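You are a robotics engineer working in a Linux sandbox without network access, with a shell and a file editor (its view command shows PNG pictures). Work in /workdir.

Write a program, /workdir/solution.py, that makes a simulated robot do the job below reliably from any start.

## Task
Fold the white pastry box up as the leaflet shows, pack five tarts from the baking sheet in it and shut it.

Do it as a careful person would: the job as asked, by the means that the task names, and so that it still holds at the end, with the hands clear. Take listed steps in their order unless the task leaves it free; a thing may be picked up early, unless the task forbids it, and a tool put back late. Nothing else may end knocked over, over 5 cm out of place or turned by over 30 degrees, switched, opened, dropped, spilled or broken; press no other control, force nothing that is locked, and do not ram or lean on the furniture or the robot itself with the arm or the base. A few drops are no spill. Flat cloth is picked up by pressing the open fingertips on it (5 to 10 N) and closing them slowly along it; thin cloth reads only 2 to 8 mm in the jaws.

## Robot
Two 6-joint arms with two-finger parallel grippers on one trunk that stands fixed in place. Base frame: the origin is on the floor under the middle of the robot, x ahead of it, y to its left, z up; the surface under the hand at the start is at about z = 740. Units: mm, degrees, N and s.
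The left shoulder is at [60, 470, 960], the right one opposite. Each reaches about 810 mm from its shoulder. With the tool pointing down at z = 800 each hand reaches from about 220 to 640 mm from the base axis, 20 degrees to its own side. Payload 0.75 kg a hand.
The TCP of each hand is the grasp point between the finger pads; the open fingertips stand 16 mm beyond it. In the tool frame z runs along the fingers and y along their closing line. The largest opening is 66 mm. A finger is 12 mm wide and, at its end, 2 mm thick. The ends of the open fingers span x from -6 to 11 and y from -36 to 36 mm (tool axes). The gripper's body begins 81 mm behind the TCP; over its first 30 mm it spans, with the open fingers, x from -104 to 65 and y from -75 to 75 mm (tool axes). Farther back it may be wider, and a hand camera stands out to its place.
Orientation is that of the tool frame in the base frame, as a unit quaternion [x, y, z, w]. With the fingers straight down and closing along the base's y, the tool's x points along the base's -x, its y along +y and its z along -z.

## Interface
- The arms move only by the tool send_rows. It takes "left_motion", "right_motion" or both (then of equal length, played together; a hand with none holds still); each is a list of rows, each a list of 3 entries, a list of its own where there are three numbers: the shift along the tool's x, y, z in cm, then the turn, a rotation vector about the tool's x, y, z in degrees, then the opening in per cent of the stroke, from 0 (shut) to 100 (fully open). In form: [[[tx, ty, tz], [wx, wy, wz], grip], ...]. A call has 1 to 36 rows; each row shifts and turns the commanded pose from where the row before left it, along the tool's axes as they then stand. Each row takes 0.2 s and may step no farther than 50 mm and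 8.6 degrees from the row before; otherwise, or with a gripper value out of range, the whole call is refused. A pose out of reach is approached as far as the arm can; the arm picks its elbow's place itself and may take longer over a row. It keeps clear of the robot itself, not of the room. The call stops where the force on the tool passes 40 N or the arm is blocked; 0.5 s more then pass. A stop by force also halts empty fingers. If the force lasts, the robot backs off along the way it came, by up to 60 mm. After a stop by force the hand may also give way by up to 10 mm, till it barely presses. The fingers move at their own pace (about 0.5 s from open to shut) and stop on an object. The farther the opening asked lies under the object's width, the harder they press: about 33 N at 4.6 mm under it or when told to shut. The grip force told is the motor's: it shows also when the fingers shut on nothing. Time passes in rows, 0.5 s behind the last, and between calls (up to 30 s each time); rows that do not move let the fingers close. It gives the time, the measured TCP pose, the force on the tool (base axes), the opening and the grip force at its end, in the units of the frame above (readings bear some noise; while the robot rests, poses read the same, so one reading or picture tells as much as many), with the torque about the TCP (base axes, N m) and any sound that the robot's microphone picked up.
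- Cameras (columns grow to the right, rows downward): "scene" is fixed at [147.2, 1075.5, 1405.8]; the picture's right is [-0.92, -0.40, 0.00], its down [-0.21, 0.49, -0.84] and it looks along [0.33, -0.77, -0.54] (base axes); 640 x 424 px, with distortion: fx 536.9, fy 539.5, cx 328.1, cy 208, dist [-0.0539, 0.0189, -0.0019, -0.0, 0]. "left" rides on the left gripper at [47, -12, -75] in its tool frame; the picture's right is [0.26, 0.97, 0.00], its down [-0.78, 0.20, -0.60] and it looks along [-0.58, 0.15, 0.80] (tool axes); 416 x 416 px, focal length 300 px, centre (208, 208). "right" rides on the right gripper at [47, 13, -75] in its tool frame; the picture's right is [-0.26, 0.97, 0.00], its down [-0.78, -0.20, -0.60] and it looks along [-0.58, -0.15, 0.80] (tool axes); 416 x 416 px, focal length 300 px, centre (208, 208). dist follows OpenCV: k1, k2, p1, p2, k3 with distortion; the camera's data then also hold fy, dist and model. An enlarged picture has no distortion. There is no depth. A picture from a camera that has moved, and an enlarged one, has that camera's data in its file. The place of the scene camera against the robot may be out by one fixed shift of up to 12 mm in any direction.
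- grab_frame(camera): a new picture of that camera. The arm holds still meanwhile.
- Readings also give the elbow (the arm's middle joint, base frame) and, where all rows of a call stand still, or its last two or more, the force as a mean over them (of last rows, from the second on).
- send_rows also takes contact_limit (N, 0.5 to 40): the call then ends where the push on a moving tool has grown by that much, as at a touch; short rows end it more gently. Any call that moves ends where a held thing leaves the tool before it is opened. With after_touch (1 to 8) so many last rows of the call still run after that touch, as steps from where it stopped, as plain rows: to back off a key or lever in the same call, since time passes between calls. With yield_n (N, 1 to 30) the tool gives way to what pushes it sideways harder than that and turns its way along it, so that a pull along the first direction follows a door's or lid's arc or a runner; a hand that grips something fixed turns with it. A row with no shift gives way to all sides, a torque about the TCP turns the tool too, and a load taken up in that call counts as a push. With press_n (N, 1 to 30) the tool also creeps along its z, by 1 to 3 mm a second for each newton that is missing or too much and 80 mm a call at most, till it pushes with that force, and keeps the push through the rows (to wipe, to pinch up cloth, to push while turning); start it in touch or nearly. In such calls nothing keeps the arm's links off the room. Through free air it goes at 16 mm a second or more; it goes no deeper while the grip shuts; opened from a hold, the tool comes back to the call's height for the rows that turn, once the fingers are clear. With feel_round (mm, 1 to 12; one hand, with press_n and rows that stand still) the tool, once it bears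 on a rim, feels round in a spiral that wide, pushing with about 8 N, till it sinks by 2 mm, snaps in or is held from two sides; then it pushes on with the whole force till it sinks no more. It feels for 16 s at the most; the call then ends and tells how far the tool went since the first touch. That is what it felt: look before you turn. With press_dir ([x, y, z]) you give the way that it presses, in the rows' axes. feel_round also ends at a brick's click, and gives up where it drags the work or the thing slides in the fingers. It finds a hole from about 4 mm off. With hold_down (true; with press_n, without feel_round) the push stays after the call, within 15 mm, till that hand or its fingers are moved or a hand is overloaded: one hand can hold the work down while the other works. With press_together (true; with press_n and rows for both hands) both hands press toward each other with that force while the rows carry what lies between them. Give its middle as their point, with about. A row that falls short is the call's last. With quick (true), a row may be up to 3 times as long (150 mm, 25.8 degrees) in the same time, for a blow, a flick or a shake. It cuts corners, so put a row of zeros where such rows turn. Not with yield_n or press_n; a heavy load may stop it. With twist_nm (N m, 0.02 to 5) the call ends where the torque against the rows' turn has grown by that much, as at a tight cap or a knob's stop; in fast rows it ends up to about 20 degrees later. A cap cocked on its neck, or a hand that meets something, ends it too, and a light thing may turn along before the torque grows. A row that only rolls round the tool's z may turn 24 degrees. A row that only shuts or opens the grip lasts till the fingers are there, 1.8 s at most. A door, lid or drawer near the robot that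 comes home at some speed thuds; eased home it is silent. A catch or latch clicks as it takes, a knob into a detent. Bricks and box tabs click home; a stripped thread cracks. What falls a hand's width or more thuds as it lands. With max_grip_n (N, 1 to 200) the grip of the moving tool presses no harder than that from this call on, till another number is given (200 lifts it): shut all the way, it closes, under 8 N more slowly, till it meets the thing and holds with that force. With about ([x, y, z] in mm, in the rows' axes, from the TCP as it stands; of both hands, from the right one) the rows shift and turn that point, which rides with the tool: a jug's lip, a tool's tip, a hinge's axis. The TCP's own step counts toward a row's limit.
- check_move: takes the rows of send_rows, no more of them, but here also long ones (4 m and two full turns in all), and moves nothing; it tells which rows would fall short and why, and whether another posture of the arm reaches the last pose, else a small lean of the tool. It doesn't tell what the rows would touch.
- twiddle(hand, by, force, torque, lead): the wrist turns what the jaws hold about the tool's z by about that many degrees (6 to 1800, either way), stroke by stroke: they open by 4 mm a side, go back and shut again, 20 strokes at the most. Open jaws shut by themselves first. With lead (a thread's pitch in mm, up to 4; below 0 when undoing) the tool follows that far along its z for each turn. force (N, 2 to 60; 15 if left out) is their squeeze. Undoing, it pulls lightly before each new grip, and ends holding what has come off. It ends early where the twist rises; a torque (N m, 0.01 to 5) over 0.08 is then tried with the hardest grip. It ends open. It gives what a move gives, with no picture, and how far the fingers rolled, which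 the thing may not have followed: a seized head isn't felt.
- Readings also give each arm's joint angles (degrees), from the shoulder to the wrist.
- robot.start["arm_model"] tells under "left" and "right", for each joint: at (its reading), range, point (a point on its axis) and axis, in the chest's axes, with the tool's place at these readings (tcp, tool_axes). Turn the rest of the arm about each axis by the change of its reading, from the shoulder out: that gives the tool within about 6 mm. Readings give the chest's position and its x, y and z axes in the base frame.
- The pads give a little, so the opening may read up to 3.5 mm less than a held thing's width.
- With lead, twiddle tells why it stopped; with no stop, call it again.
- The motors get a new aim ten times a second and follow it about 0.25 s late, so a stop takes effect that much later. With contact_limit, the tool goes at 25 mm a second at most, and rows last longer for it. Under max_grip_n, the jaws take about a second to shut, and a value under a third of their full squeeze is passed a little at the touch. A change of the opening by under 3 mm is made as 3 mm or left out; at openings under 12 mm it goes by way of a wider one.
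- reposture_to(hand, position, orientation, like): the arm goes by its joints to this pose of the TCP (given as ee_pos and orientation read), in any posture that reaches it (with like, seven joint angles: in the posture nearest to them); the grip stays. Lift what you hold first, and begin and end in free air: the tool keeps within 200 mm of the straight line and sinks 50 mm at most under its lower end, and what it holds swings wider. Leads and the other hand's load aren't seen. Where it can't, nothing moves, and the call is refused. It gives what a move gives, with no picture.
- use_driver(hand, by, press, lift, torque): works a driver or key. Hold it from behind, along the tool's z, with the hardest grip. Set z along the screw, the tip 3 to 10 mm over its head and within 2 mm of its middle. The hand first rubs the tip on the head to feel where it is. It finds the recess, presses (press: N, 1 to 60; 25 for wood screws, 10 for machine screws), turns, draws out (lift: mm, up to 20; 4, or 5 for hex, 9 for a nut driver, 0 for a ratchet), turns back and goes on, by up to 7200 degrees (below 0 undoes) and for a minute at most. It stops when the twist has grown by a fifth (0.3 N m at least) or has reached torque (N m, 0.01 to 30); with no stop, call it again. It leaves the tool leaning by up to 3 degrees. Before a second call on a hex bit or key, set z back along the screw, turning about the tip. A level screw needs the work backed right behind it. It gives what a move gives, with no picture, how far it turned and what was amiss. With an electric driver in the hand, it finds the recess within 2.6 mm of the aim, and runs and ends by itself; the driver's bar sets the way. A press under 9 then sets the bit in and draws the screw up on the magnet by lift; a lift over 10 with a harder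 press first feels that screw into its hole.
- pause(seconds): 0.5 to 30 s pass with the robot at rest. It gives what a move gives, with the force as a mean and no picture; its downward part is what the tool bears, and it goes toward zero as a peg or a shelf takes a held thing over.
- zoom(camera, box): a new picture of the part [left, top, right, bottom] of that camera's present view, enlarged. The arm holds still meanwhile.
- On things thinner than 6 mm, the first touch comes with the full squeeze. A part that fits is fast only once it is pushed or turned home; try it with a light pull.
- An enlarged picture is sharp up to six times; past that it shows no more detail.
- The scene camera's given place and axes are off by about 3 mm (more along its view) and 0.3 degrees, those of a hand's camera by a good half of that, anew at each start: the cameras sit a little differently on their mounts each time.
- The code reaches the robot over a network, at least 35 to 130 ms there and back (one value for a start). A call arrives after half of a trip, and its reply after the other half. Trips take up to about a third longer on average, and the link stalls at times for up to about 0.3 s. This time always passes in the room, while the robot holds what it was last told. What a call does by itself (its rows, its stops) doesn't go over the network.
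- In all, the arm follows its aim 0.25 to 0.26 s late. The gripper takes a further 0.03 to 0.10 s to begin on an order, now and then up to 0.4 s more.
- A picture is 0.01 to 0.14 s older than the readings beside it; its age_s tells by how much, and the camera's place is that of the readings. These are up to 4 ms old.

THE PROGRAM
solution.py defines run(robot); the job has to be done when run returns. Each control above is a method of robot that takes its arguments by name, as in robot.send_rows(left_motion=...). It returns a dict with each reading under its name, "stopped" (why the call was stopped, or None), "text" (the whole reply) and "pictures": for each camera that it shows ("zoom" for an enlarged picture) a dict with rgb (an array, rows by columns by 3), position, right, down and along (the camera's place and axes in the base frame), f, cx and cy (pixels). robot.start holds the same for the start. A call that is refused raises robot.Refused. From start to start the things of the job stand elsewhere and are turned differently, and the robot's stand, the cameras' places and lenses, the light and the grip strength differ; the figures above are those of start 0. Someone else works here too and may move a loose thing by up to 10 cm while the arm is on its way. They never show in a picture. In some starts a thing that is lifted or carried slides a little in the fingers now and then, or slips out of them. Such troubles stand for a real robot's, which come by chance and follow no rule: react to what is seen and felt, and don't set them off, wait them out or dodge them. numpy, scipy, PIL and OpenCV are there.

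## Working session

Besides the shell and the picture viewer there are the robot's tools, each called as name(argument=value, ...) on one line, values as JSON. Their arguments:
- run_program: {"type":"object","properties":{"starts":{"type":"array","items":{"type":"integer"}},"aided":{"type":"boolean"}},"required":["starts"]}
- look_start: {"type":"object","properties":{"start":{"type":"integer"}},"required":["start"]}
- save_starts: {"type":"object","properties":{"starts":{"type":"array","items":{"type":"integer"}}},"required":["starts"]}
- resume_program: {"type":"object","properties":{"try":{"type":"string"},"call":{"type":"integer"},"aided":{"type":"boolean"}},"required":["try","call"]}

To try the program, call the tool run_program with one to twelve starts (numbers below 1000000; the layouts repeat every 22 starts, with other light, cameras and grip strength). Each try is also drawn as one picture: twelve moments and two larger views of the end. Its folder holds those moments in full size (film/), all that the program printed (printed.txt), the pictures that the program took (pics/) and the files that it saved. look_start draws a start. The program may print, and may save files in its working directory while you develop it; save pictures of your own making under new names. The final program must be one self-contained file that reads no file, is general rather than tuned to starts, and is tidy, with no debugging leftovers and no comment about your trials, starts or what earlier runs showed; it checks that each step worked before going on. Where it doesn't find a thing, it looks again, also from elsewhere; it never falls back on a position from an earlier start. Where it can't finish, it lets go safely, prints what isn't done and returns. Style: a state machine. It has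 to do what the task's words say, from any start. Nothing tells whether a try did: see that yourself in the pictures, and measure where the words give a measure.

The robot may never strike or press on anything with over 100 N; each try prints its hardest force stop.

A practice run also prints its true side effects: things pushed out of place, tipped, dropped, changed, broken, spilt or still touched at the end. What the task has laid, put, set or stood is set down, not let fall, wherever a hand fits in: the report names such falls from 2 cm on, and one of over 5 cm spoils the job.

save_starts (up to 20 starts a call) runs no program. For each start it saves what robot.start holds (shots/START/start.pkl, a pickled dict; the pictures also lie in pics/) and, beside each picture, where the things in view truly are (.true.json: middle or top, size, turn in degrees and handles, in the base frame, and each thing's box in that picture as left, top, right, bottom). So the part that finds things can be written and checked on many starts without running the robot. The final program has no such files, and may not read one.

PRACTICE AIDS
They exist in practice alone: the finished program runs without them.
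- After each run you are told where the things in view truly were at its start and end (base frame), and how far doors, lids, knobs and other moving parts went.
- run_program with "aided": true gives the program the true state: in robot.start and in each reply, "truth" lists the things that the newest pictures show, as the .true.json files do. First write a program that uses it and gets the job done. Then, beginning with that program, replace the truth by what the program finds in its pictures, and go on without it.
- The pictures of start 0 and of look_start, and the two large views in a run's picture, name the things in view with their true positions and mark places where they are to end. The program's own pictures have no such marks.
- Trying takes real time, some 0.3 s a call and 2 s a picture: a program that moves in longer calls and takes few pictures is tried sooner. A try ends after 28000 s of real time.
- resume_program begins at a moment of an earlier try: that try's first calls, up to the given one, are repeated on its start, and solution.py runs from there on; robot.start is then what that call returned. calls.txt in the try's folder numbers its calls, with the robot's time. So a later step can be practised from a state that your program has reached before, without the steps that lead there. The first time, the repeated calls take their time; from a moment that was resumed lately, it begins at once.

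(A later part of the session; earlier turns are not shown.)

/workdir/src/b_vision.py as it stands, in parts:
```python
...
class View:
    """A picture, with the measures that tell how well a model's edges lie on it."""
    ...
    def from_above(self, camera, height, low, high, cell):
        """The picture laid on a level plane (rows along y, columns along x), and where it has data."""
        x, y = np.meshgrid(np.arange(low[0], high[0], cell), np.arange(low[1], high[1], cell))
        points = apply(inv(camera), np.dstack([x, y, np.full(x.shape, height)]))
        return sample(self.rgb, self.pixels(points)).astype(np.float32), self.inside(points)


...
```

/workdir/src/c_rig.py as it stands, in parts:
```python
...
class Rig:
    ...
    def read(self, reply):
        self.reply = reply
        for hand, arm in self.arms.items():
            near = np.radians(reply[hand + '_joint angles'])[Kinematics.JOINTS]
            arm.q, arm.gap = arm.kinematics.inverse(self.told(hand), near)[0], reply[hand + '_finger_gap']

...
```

```bash
cd /workdir; cat dev/h.py dev/calib.py dev/fold.py dev/e13.py dev/e5.py dev/b.sh dev/dry.py dev/sheet.py
```

```text
# ---- dev harness
import pickle, time, os, glob, traceback
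np.set_printoptions(precision=1,suppress=True,linewidth=220)
def log(*a):
    with open('log.txt','a') as f: print(*a,file=f)
class Counted:
    def __init__(s,r): s.r=r; s.n=0; s.start=r.start; s.Refused=r.Refused; s.truth={}
    def __getattr__(s,k):
        def f(**kw):
            out=getattr(s.r,k)(**kw); s.n+=1
            if out.get('pictures') and 'truth' in out: s.truth=out['truth']
            snd=[l for l in out.get('text','').split('\n') if not l.startswith(('left_','right_','clock','chest','taken','stops so far')) and 'allow a turn' not in l]
            if snd and k not in('zoom','grab_frame'): log('   >>',s.n,str(snd)[:230])
            return out
        return f
def tstr(g):
    o=[]
    for t in g.robot.truth:
        n=t['name'].replace('white pastry box','').strip()
        if not n: o.append(f"box{t['centre']},{t['yaw']+90},tilt{t['tilt']}")
        elif 'now' in t and abs(t['now'])>.6: o.append(f"{n}={t['now']:.0f}")
    return ' '.join(o)
def bstr(g):
    b=g.belief
    return f"box{b.x[b.BOX][[0,1,5]]} "+' '.join(f'{n}={b.angle(n):.0f}' for n in PANELS if abs(b.angle(n))>.6)
_measure=Belief.measure; NPIC=[0]
def measure(s,view,q):
    f=_measure(s,view,q); NPIC[0]+=1
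    im=cv2.resize(view.rgb,None,fx=1.5,fy=1.5)
    if f:
        for p,ok in zip(f.pixels,f.matched): cv2.circle(im,tuple(int(v) for v in (p+.5)*1.5),1,(0,0,255) if ok else (255,0,0),-1)
    cv2.imwrite(f'fit{NPIC[0]:03d}_{view.camera}.jpg',im[...,::-1])
    return f
Belief.measure=measure
def mark(g,name):
    r=g.robot; g.robot=None; rep=g.reply; g.reply=None
    pickle.dump({k:(v.__dict__ if k=='belief' else v) for k,v in g.__dict__.items()}|{'n':r.n},open(f'mark_{name}.pkl','wb')) if 0 else None
    b=g.belief
    pickle.dump(dict(n=r.n,x=b.x,P=b.P,mounts=b.mounts,kin={h:k.__dict__ for h,k in b.arms.items()},arms={h:{k:v for k,v in a.__dict__.items() if k!='kinematics'} for h,a in g.arms.items()},extra={k:v for k,v in g.__dict__.items() if k not in('robot','belief','arms','reply')}),open(f'mark_{name}.pkl','wb'))
    g.robot=r; g.reply=rep; log(f'MARK {name} call {r.n} clock {rep["clock"]}')
def restore(robot,run,name):
    d=pickle.load(open(glob.glob(f'/workdir/runs/{run}*/mark_{name}.pkl')[0],'rb'))
    g=Rig.__new__(Rig); g.robot=Counted(robot); g.robot.n=d['n']; g.reply=robot.start; b=g.belief=Belief.__new__(Belief)
    b.x,b.P,b.mounts,b.arms=d['x'],d['P'],d['mounts'],{}; g.arms={}
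    for h in HANDS:
        k=b.arms[h]=Kinematics.__new__(Kinematics); k.__dict__=d['kin'][h]; g.arms[h]=Arm(k); g.arms[h].__dict__.update(d['arms'][h])
    g.__dict__.update(d['extra'])
    return g
def snap(g,pt=(0,0,0),w=60,tag=''):
    v=View('scene',SCENE[0]) if SCENE else g.view('scene')[0]
    c=v.pixels(apply(inv(g.belief.camera_pose(v,None))@g.belief.box_pose(),pt)); c=np.clip(c,(w,w*.66),(640-w,424-w*.66))
    p=g.robot.zoom(camera='scene',box=[int(c[0]-w),int(c[1]-w*.66),int(c[0]+w),int(c[1]+w*.66)])['pictures']['zoom']
    im=(255*(p['rgb']/255)**.7).astype(np.uint8); NPIC[0]+=1; cv2.putText(im,f'{NPIC[0]} {tag}',(5,20),0,.6,(255,255,0),2)
    cv2.imwrite(f'snap{NPIC[0]:03d}.jpg',im[...,::-1]); log('  snap',NPIC[0],tag,tstr(g))
SCENE=[]
def state(g,h,tag='',off=(TIP_X,0,TIP_Z)):
    Bi=inv(g.belief.box_pose())
    log(tag,h,'goal',apply(Bi@g.bound_for(h),off),'at',apply(Bi@g.at(h),off),'lag',np.degrees(g.arms[h].goal-g.arms[h].q),'F',np.array(g.reply.get(h+'_mean force',g.reply[h+'_wrist_force'])),'gap',g.arms[h].gap,'n',g.robot.n)
def hsnap(g,cam,pt,w=50,tag=''):
    v,q=g.view(cam)
    c=v.pixels(apply(inv(g.belief.camera_pose(v,q))@g.belief.box_pose(),pt)); c=np.clip(c,(w,w*.66),(416-w,416-w*.66))
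    p=g.robot.zoom(camera=cam,box=[int(c[0]-w),int(c[1]-w*.66),int(c[0]+w),int(c[1]+w*.66)])['pictures']['zoom']
    im=(255*(p['rgb']/255)**.6).astype(np.uint8); NPIC[0]+=1; cv2.putText(im,f'{NPIC[0]} {tag}',(5,20),0,.6,(255,255,0),2)
    cv2.imwrite(f'snap{NPIC[0]:03d}.jpg',im[...,::-1]); log('  snap',NPIC[0],tag,tstr(g))
def cs(a): return np.cos(np.radians(a)),np.sin(np.radians(a))
def tr(g,tag=''):
    r=g.robot.grab_frame(camera='scene'); log('   ',tag,'t',r.get('clock'),tstr(g))
PARK={'left':pose([300,400,980],tool(-20)),'right':pose([330,-250,980],tool(20))}
def calib(g,hands=('left','right')):
    b=g.belief; v=View('scene',g.robot.start['pictures']['scene']); p,sc=find_blank(v,v.told)
    b.expect_box(*p,8,3); b.absorb(v,None,b.measure(v,None))
    v=View('left',g.robot.start['pictures']['left']); f=b.measure(v,g.arms['left'].q)
    if f and f.matched.sum()>40: b.absorb(v,g.arms['left'].q,f)
    g.swing('right',PARK['right']); g.swing('left',g.viewpoint('left',tool(-20),apply(b.box_pose(),(0,0,0)),300))
    for h,views in (('left',[(-20,0,0,(0,0),300),(20,20,180,(-40,40),220),(-60,10,-60,(120,-40),230),(-100,15,-100,(0,-60),230),(30,20,-90,(-20,-20),250),(0,0,0,(0,-60),170)]),
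                    ('right',[(70,20,70,(0,-40),280),(20,30,70,(40,-80),220),(130,30,70,(-30,-60),230),(60,10,60,(-40,-120),200)])):
        if h not in hands: continue
        for yaw,lean,tw,t,d in views:
            T=g.viewpoint(h,tool(yaw,lean,tw),apply(b.box_pose(),(*t,0)),d)
            try: g.move(h,T,mm=42,degrees=7.5)
            except Trouble as e: log(e); continue
            f=g.look(h); log(h,'err',g.at(h)[:3,3]-T[:3,3],f and (int(f.matched.sum()),len(f.matched)),np.degrees(b.x[b.OFFSETS[h]]),b.x[b.BASE[h]],b.x[b.MOUNT[h]][:3],bstr(g))
        if h=='right': g.move(h,PARK[h])
    log(tstr(g))
TN={'sideL':'left side','sideR':'right side','wingL':'left lid wing','wingR':'right lid wing','earFL':'left front ear','earFR':'right front ear','earBL':'left back ear','earBR':'right back ear','front':'front wall','top':'wall top','inner':'inner wall','back':'back wall','lid':'lid','flap':'lid flap'}
def truth_angle(g,name):
    return ([t['now'] for t in g.robot.truth if t['name']=='white pastry box '+TN[name]]+[None])[0]
def rec(g,f,names,tag=''):
    T=inv(f.frame)@g.at('left'); gap=g.arms['left'].gap; F=f.frame[:3,:3].T@np.array(g.reply['left_wrist_force']); g.robot.grab_frame(camera='left'); A=apply(T,(TIP_X,-f.flip*(gap/2+2.5),16)); B=apply(T,(TIP_X,f.flip*gap/2,16)); a=[truth_angle(g,n) for n in names]
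    O.append(f'[{tag}{"/".join(map(str,a))} {gap:.1f} g{g.reply["left_grip_force"]:.0f} A{A[1]:.0f},{A[2]:.1f} B{B[1]:.0f},{B[2]:.1f} F{F[1]:.0f},{F[2]:.0f}]'); return a[0]
O=[]
def flush(*a): log(*a,*O); O.clear()
def first(g,f,names,S2,P=20,pull=3):
    spot=f.spot(0,26); way=f.way(0,130,-spot[1]); g0=way[0][2]; wide=min(66,g0+4); O2=way[-1][2]-12; top=way[-1]
    def S(w): return f.stop(spot,90,w[1],w[2]-1,P-w[0]/12,pull=pull,moment=min(w[0],20)*18)
    def play(stops,o,**k): g.play({'left':[(q,w,o) for q,w,_ in g.plan('left',stops)]},**k)
    g.plan('left',[f.stop(spot,90,-1.8,66,up=60),f.stop(spot,90,-1.8,66),S(top)])
    g.move('left',f.stop(spot,90,-2,wide,up=60),f.stop(spot,90,-2,wide,up=8),max_grip_n=200); g.settle('left')
    g.move('left',f.stop(spot,90,-2,wide),f.stop(spot,90,-2,wide,P),mm=4); rec(g,f,names,'land ')
    play([f.stop(spot,90,-2,g0-1,P,pull=1)]*4,g0-12,max_grip_n=4); rec(g,f,names)
    play([f.stop(spot,90,r,g0-1,P,pull=1) for r in (-3.3,-4.6,-3.3,-2,-.5)],g0-12); rec(g,f,names)
    play([*[f.stop(spot,90,-.5,g0-1,P,pull=pull)]*2,*[S(w) for w in way[1:]]],O2,max_grip_n=S2); rec(g,f,names,f'{top[0]:.0f},{top[2]:.0f}:'); g.wait(2)
    gap=g.arms['left'].gap
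    g.move('left',f.stop(spot,90,top[1],gap,6,opening=min(66,gap+4)),f.stop(spot,90,top[1],gap,0,opening=min(66,gap+4)),f.stop(spot,90,top[1]-8,66,up=6),f.stop(spot,90,0,66,up=75),max_grip_n=200)
def over(g,f,names,a0,end,most=42,hold=6):
    spot=f.spot(a0,most); way=f.way(a0,end,-spot[1]); P=14; top=way[-1]
    g.move('left',f.stop(spot,90,0,66,up=60),f.stop(spot,90,0,66,up=8),max_grip_n=200); g.settle('left')
    g.move('left',f.stop(spot,90,0,66),f.stop(spot,90,0,66,P),mm=4)
    st=[f.stop(spot,90,w[1],w[2],P,moment=min(200,5*(w[0]-a0))) for w in way]; k=len(st)//2
    g.move('left',*st[:k]); rec(g,f,names,f'{way[k-1][0]:.0f},{way[k-1][2]:.0f}:')
    g.move('left',*st[k:]); g.wait(hold); rec(g,f,names,f'{top[0]:.0f},r{top[1]:.0f},{top[2]:.0f}:')
    g.move('left',f.stop(spot,90,top[1],top[2],3),f.stop(spot,90,top[1]-10,45,up=2),f.stop(spot,90,10,66,up=4),f.stop(spot,90,5,66,up=75))
def relook(g,f,names,spread=15):
    b=g.belief; b.doubt_box(8,3); g.robot.grab_frame(camera='left'); t=[truth_angle(g,n) for n in names]
    for n,a in zip(names,t): b.expect_angle(n,a+6,spread)
    g.look('left'); O.append(f'rest {t} seen {[round(b.angle(n)) for n in names]}')
    for n,a in zip(names,t): b.expect_angle(n,a,1)
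    b.doubt_box(2,1); g.look('left')
def panel(g,name,along,L,flip,end,good,names=None,**k):
    names=names or [name]; b=g.belief
    for i in range(3):
        f=Crease(b.box_pose(),name,along,L,flip,**k); a=sum(b.angle(n) for n in names)
        if a>=good: break
        try: first(g,f,names,22 if flip>0 else 14) if a<20 else over(g,f,names,a,end)
        except Trouble as e:
            O.append(str(e)[:70])
            if 'reach' in str(e): flush(name); break
            g.move('left',Stop(pose((0,0,70))@g.at('left'),66),f.stop((0,-20),90,0,66,up=75),max_grip_n=200)
        relook(g,f,names); flush(name)
def run(robot):
    g=Rig(Counted(robot)); calib(g,('left',)); mark(g,'cal')
    for a in (('sideR',0,45,-1,138,72),('sideL',0,45,1,138,72),('wingL',190,36.7,1,152,85)):
        try: panel(g,*a)
        except Exception: log(traceback.format_exc()[-200:])
        mark(g,a[0])
def cs(a): return np.cos(np.radians(a)),np.sin(np.radians(a))
def run(robot):
    g=restore(robot,'010','hold'); b=g.belief
    def tip(p,R,y=0,F=(0,0,0),o=None):
        B=b.box_pose(); return Stop(B@pose(np.array(p)-R@np.array([TIP_X,y,TIP_Z]),R),B[:3,:3]@np.array(F,float),o)
    R=tool(0,50,-90); o=(TIP_X,34,TIP_Z)
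    g.move('left',tip((0,158,80),R,34),tip((0,158,15),R,34));  state(g,'left','',o)
    g.move('left',tip((0,156,-1),R,34),tip((0,156,-1),R,34,(0,0,-3)),mm=3); state(g,'left','',o)
    g.move('left',tip((0,143,-1),R,34,(0,-5,-3)),mm=2); state(g,'left','',o)
    g.move('left',tip((0,141,-1),R,34,(0,-7,0)),mm=2); state(g,'left','',o); snap(g,(0,120,0),tag='push')
    def arc(a,r,f=0): c,s=cs(a); return tip((0,99+r*c,r*s),R,34,(0,-f*c,-f*s))
    for lo,hi in ((3,12),(15,28),(31,44),(47,56)):
        g.move('left',*[arc(a,42,7) for a in range(lo,hi,4)],mm=4); state(g,'left',hi,o); snap(g,(0,120,0),tag=hi)
    g.move('left',arc(55,58),tip((0,165,30),R,34),tip((0,160,5),R,34),mm=8); snap(g,(0,120,0),tag='free')
    for top in (90,120,135):
        g.move('left',tip((0,135,7),R,34),*[arc(a-5,30) for a in range(30,top+1,5)],mm=6); state(g,'left',top,o); snap(g,(0,120,0),tag=top)
        g.move('left',*[arc(a,30) for a in range(top,25,-10)],tip((0,150,10),R,34),mm=8); snap(g,(0,120,0),tag='free')
        if top==90: mark(g,'w60')
    g.robot.pause(seconds=15); snap(g,(0,120,0),tag='later'); mark(g,'w')
#!/bin/bash
cd /workdir; cat src/[a-d]_* dev/h.py dev/calib.py $(for f in "$@"; do echo dev/$f.py; done) > solution.py; python -m py_compile solution.py
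import pickle,sys,numpy as np
exec(''.join(open(f).read() for f in ('src/a_geometry.py','src/b_vision.py','src/c_rig.py','src/d_moves.py'))); np.set_printoptions(precision=0,suppress=True,linewidth=200)
class R: start=pickle.load(open('shots/0/start.pkl','rb'))
g=Rig(R); g.belief.expect_box(340,175,6,1,1); B=g.belief.box_pose()
f=Crease(B,'sideL',0,45,1)
for a0,most in ((0,22),(25,35),(33,35)): print(a0,f.spot(a0,most),np.array(f.way(a0,138,-f.spot(a0,most)[1]))[::-2].T)
for n in ('earFL','earBL','earBR','earFR'):
    for flip in (1,-1):
        e=Ear(B,n,flip); q=g.arms['left'].q; o=[]
        for s in e.SWEEP[::5]:
            T=e.at(*s).place; q,m=g.belief.joints_for('left',T,q); o+=[np.degrees(q[5]).round(),round(m)]
        print(n,flip,o,'toolx',(inv(B)@e.at(0,50).place)[:2,0])
import sys,glob,cv2,numpy as np
# sheet.py run pattern cols width [indices]
d=sorted(glob.glob(f'runs/{sys.argv[1]}*'))[-1]; fs=sorted(glob.glob(f'{d}/{sys.argv[2]}*.jpg'),key=lambda f:int(''.join(c for c in f.split('/')[-1] if c.isdigit()))); c=int(sys.argv[3]); w=int(sys.argv[4])
if len(sys.argv)>5:
    keep=[int(x) for x in sys.argv[5:]]; fs=[f for f in fs if int(''.join(c for c in f.split('/')[-1] if c.isdigit())) in keep]
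ims=[cv2.imread(f) for f in fs]; ims=[cv2.resize(i,(w,int(i.shape[0]*w/i.shape[1])),interpolation=cv2.INTER_AREA) for i in ims]; h=max(i.shape[0] for i in ims)
W=np.zeros((h*((len(ims)+c-1)//c),w*c,3),np.uint8)
for k,(i,f) in enumerate(zip(ims,fs)):
    if 'fit' in f.split('/')[-1]: cv2.putText(i,f.split('/')[-1][3:-4],(5,15),0,.5,(0,255,255),1)
    W[k//c*h:k//c*h+i.shape[0],k%c*w:k%c*w+w]=i
cv2.imwrite('dev/v.png',W)
```

View /workdir/dev/leaf.png

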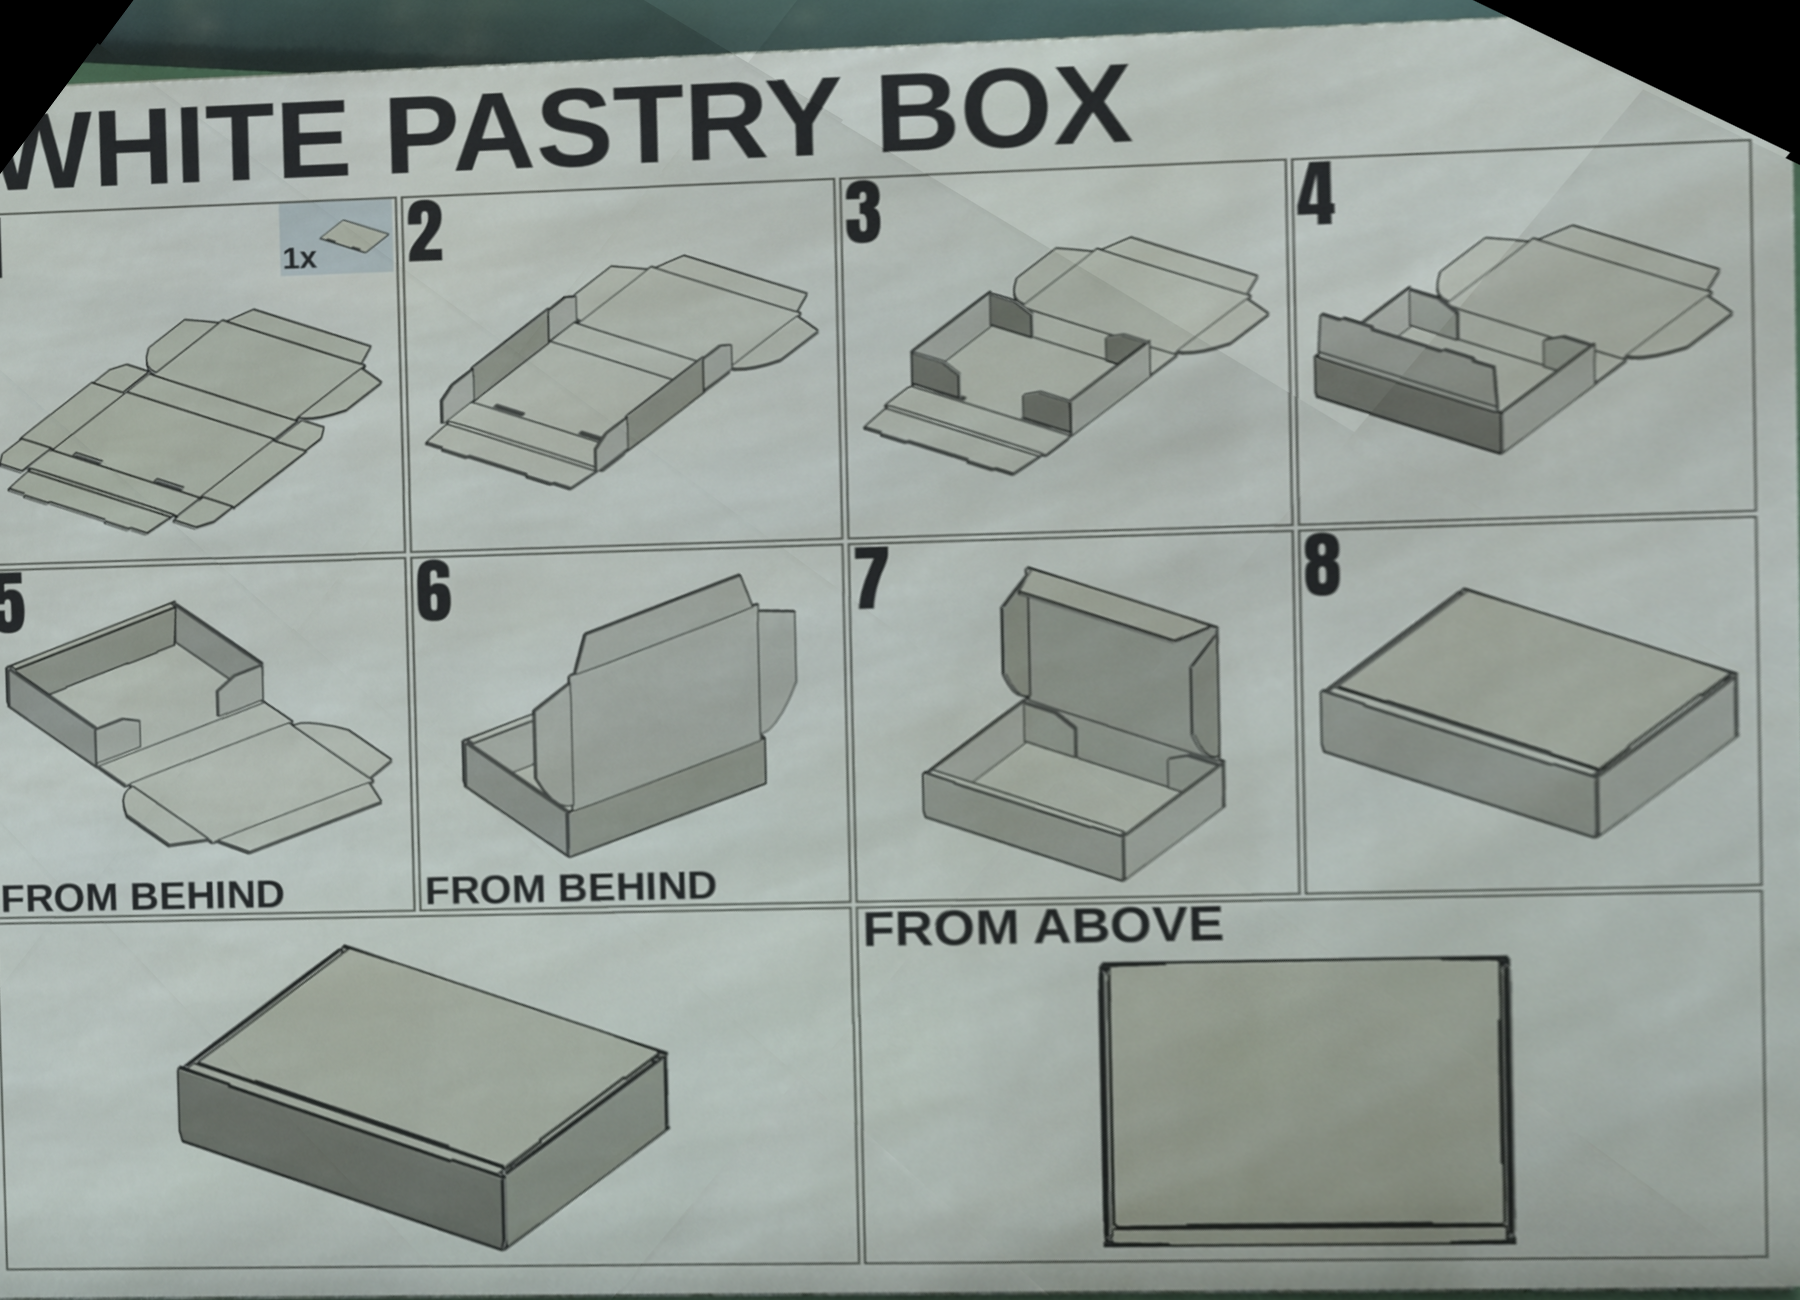

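View /workdir/start0/pics/000_scene.png

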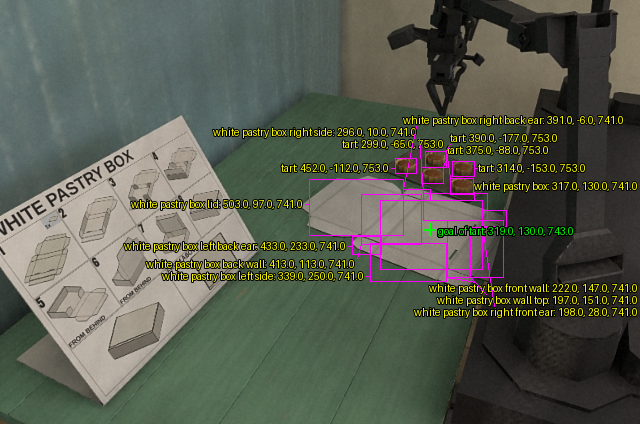

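```bash
cd /workdir; cat dev/lay2.py; python - <<'E'
import json,glob
t=json.load(open('shots/4/pics/000_scene.true.json')) if glob.glob('shots/4/pics/000_scene.true.json') else None
print(glob.glob('shots/4/*'),glob.glob('shots/4/pics/*'))
if t:
    for x in (t if isinstance(t,list) else t.get('things',t)): print({k:v for k,v in x.items() if k!='box'})
E
```

```text
import pickle,numpy as np,cv2
exec(open('src/a_geometry.py').read())
L=pickle.load(open('dev/lay.pkl','rb'))
W=np.full((4*400,5*330,3),255,np.uint8)
for s,th in L.items():
    def px(p): p=np.array(p); return np.int32(np.c_[s%5*330+(650-p[:,1])*.3, s//5*400+(950-p[:,0])*.3+60])
    b=th.get('white pastry box'); 
    if not b: print(s,'no box',list(th)); continue
    B=pose(b['centre'],rz(b['yaw']+90))
    for p in PANELS.values(): cv2.polylines(W,[px(apply(B,np.c_[p[3],np.zeros(len(p[3]))]))],True,(0,0,0))
    T=[t['centre'] for t in th.values() if t['name']=='tart']
    for c in px(T) if T else []: cv2.circle(W,tuple(int(v) for v in c),8,(0,0,200))
    for t in th.values():
        if 'box' not in t['name'] and t['name']!='tart':
            w,h=t['size'][:2]; cv2.polylines(W,[px(apply(pose(t['centre'],rz(t['yaw'])),[(w/2,h/2,0),(-w/2,h/2,0),(-w/2,-h/2,0),(w/2,-h/2,0)]))],True,(200,0,0))
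    cv2.polylines(W,[px([(190,-450),(190,650),(865,650),(865,-450)])],True,(0,160,0))
    for y in (470,-470): cv2.ellipse(W,tuple(int(v) for v in px([(60,y)])[0]),(180,180),0,270 if y>0 else 180,360 if y>0 else 270,(200,200,200))
    cv2.putText(W,str(s),(s%5*330+10,s//5*400+50),0,1,(0,0,0))
    print(s,b['centre'][:2],b['yaw']+90,len(T),[(t['name'],t['centre'][:2],t['yaw']) for t in th.values() if 'box' not in t['name'] and t['name']!='tart'], np.mean(T,0)[:2].round() if T else '')
cv2.imwrite('dev/v.png',W)
['shots/4/start.pkl', 'shots/4/pics'] ['shots/4/pics/000_scene.png', 'shots/4/pics/000_left.json', 'shots/4/pics/000_left.png', 'shots/4/pics/000_scene.json', 'shots/4/pics/000_scene.true.json', 'shots/4/pics/000_right.true.json', 'shots/4/pics/000_right.png', 'shots/4/pics/000_left.true.json', 'shots/4/pics/000_right.json']
{'name': 'white pastry box', 'centre': [365.0, 339.0, 741.0], 'size': [198.0, 148.0, 3.0], 'yaw': -87.0, 'tilt': 0, 'foot_top_z': [740.0, 743.0]}
{'name': 'tart', 'centre': [331.0, -10.0, 753.0], 'size': [54.0, 54.0, 18.0], 'yaw': -164.0, 'tilt': 0, 'foot_top_z': [744.0, 762.0]}
{'name': 'white pastry box inside', 'top': [367.0, 339.0, 743.0], 'size': [171.0, 111.0], 'yaw': -87.0}
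{'name': 'tart', 'centre': [424.0, -140.0, 753.0], 'size': [54.0, 54.0, 18.0], 'yaw': 36.0, 'tilt': 0, 'foot_top_z': [744.0, 762.0]}
{'name': 'tart', 'centre': [466.0, -61.0, 753.0], 'size': [54.0, 54.0, 18.0], 'yaw': 76.0, 'tilt': 0, 'foot_top_z': [744.0, 762.0]}
{'name': 'tart', 'centre': [378.0, -75.0, 753.0], 'size': [54.0, 54.0, 18.0], 'yaw': 116.0, 'tilt': 0, 'foot_top_z': [744.0, 762.0]}
{'name': 'tart', 'centre': [419.0, 4.0, 753.0], 'size': [54.0, 54.0, 18.0], 'yaw': 156.0, 'tilt': 0, 'foot_top_z': [744.0, 762.0]}
{'name': 'baking sheet', 'centre': [410.0, -52.0, 744.0], 'size': [170.0, 250.0, 8.0], 'yaw': 36.0, 'tilt': 0, 'foot_top_z': [740.0, 748.0]}
{'name': 'white pastry box right side', 'centre': [370.0, 218.0, 741.0], 'moves': 'turns', 'axis': [-1.0, -0.04, 0.0], 'pivot': [369.0, 240.0, 741.0], 'now': 0.0, 'shut_open': [90.0, 0.0]}
{'name': 'white pastry box right front ear', 'centre': [271.0, 214.0, 741.0], 'handles': [[249.0, 217.0, 741.0]], 'moves': 'turns', 'axis': [-0.04, 1.0, 0.0], 'pivot': [300.0, 214.0, 741.0], 'now': -0.0, 'shut_open': [90.0, 0.0]}
{'name': 'white pastry box right back ear', 'centre': [466.0, 222.0, 741.0], 'handles': [[485.0, 227.0, 741.0]], 'moves': 'turns', 'axis': [0.04, -1.0, 0.0], 'pivot': [441.0, 220.0, 741.0], 'now': 0.0, 'shut_open': [90.0, 0.0]}
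{'name': 'white pastry box front wall', 'centre': [268.0, 335.0, 741.0], 'moves': 'turns', 'axis': [-0.04, 1.0, 0.0], 'pivot': [291.0, 336.0, 741.0], 'now': -0.0, 'shut_open': [90.0, 0.0]}
{'name': 'white pastry box wall top', 'centre': [243.0, 334.0, 741.0], 'moves': 'turns', 'axis': [-0.04, 1.0, 0.0], 'pivot': [246.0, 334.0, 741.0], 'now': -0.0, 'shut_open': [90.0, 0.0]}
{'name': 'white pastry box back wall', 'centre': [462.0, 344.0, 741.0], 'moves': 'turns', 'axis': [0.04, -1.0, 0.0], 'pivot': [439.0, 343.0, 741.0], 'now': -0.0, 'shut_open': [90.0, 0.0]}
{'name': 'white pastry box inner wall', 'centre': [217.0, 333.0, 741.0], 'handles': [[203.0, 332.0, 741.0]], 'moves': 'turns', 'axis': [-0.04, 1.0, 0.0], 'pivot': [239.0, 334.0, 741.0], 'now': 0.0, 'shut_open': [90.0, 0.0]}
{'name': 'white pastry box right lid wing', 'centre': [561.0, 236.0, 741.0], 'handles': [[572.0, 225.0, 741.0]], 'moves': 'turns', 'axis': [-1.0, -0.04, 0.0], 'pivot': [557.0, 253.0, 741.0], 'now': 0.0, 'shut_open': [90.0, 0.0]}
```

```bash
cd /workdir; python dev/lay2.py | cut -c1-200
```

```text
0 [317.0, 130.0] -10.0 5 [] [ 366. -119.]
1 [402.0, 285.0] -3.0 5 [('baking sheet', [352.0, -94.0], 3.0)] [344. -94.]
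2 [387.0, 241.0] 2.0 5 [] [446. -99.]
3 [433.0, 244.0] 23.0 5 [('baking sheet', [384.0, -69.0], 16.0)] [377. -71.]
4 [365.0, 339.0] 3.0 5 [('baking sheet', [410.0, -52.0], 36.0)] [404. -56.]
5 [396.0, 208.0] 13.0 5 [('baking sheet', [371.0, -91.0], -47.0)] [366. -85.]
6 [377.0, 318.0] 0.0 5 [('baking sheet', [487.0, -43.0], -133.0)] [492. -37.]
7 [323.0, 147.0] 32.0 5 [('baking sheet', [379.0, -269.0], 5.0)] [ 371. -270.]
8 [300.0, 224.0] -10.0 5 [('baking sheet', [439.0, -101.0], -143.0)] [445. -96.]
9 [252.0, 225.0] 2.0 5 [] [389. -88.]
10 [315.0, 187.0] 8.0 5 [] [559. -93.]
11 [347.0, 117.0] 18.0 5 [('baking sheet', [434.0, -163.0], -115.0)] [ 437. -156.]
12 [340.0, 175.0] 6.0 5 [] [ 442. -132.]
13 [332.0, 233.0] -32.0 5 [] [ 508. -140.]
14 [293.0, 112.0] 18.0 5 [('baking sheet', [379.0, -186.0], 32.0)] [ 373. -190.]
15 [338.0, 277.0] 3.0 5 [('baking sheet', [413.0, -35.0], 136.0)] [419. -41.]
16 [348.0, 258.0] -14.0 5 [] [441. -63.]
17 [312.0, 84.0] 3.0 5 [] [ 443. -232.]
18 [320.0, 159.0] 21.0 5 [('baking sheet', [382.0, -120.0], 117.0)] [ 386. -127.]
19 [396.0, 314.0] -5.0 5 [] [469. -56.]
```

View /workdir/dev/v.png

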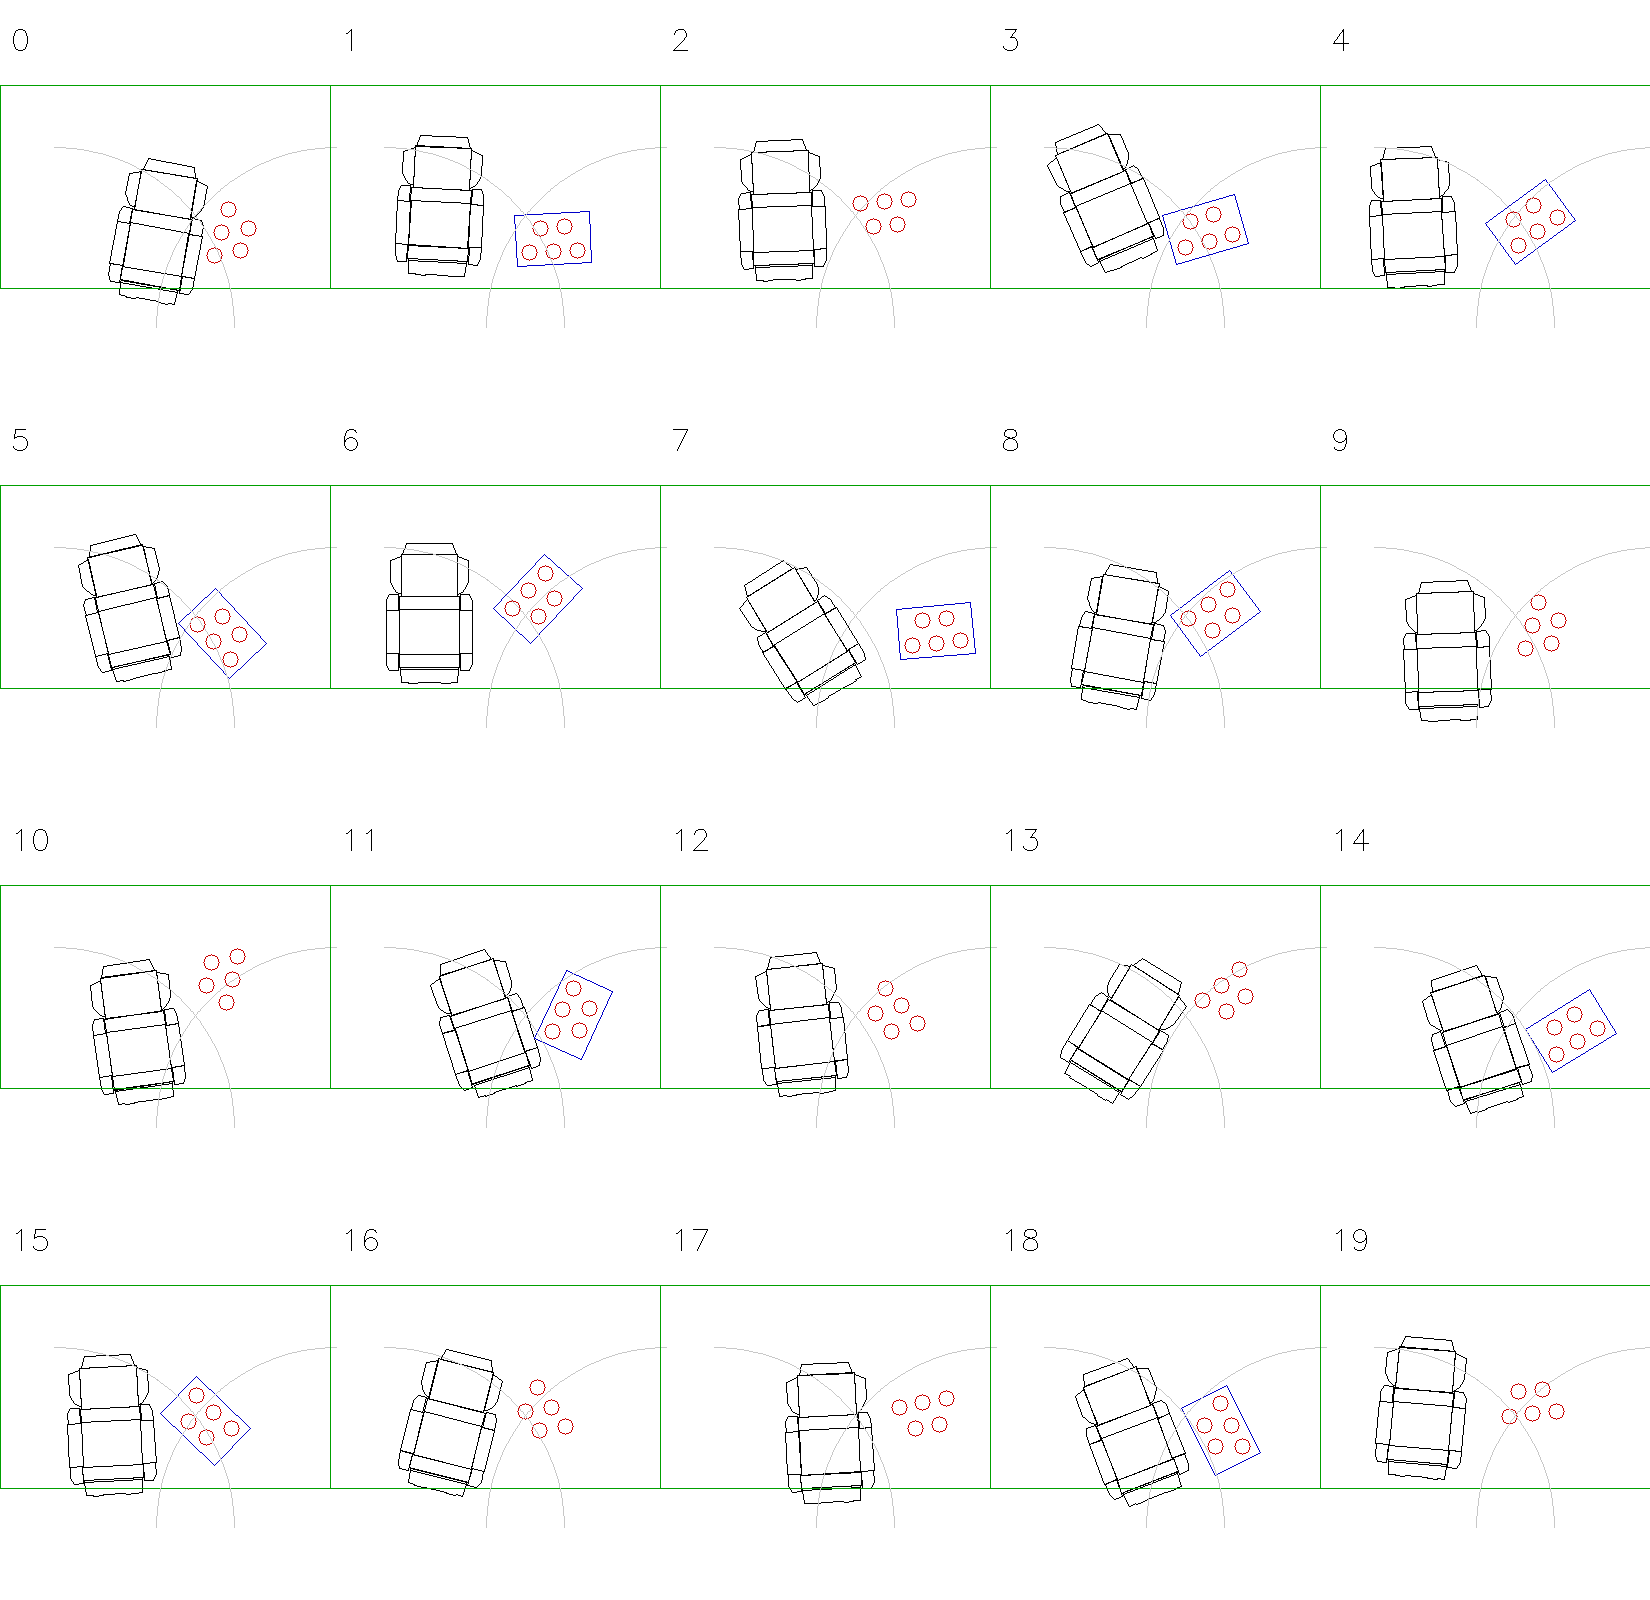

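```bash
cd /workdir; cat > dev/top2.py <<'E'
import pickle,sys,numpy as np
exec(''.join(open(f).read() for f in ('src/a_geometry.py','src/b_vision.py')))
ims=[]
for s in map(int,sys.argv[1:]):
    st=pickle.load(open(f'shots/{s}/start.pkl','rb')); v=View('scene',st['pictures']['scene'])
    top,seen=v.from_above(v.told,740,(100,-900),(1000,800),3.0); top[~seen]=0
    im=np.ascontiguousarray((255*(top/255)**.7).astype(np.uint8).transpose(1,0,2)[::-1,::-1])
    def px(x,y): return int((800-y)/3),int((1000-x)/3)
    for y in range(-800,801,200): cv2.line(im,px(100,y),px(1000,y),(255,255,0),1); cv2.putText(im,str(y),px(110,y),0,.35,(255,255,0))
    for x in range(200,1000,200): cv2.line(im,px(x,-900),px(x,800),(255,255,0),1); cv2.putText(im,str(x),px(x,790),0,.35,(255,255,0))
    cv2.putText(im,str(s),(10,20),0,.7,(255,0,0),2); ims.append(im)
cv2.imwrite('dev/v.png',np.vstack([np.hstack(ims[i:i+3]) for i in range(0,len(ims),3)])[...,::-1])
E
python dev/top2.py 17 14 11 0 10 13
```

```text
(no output)
```

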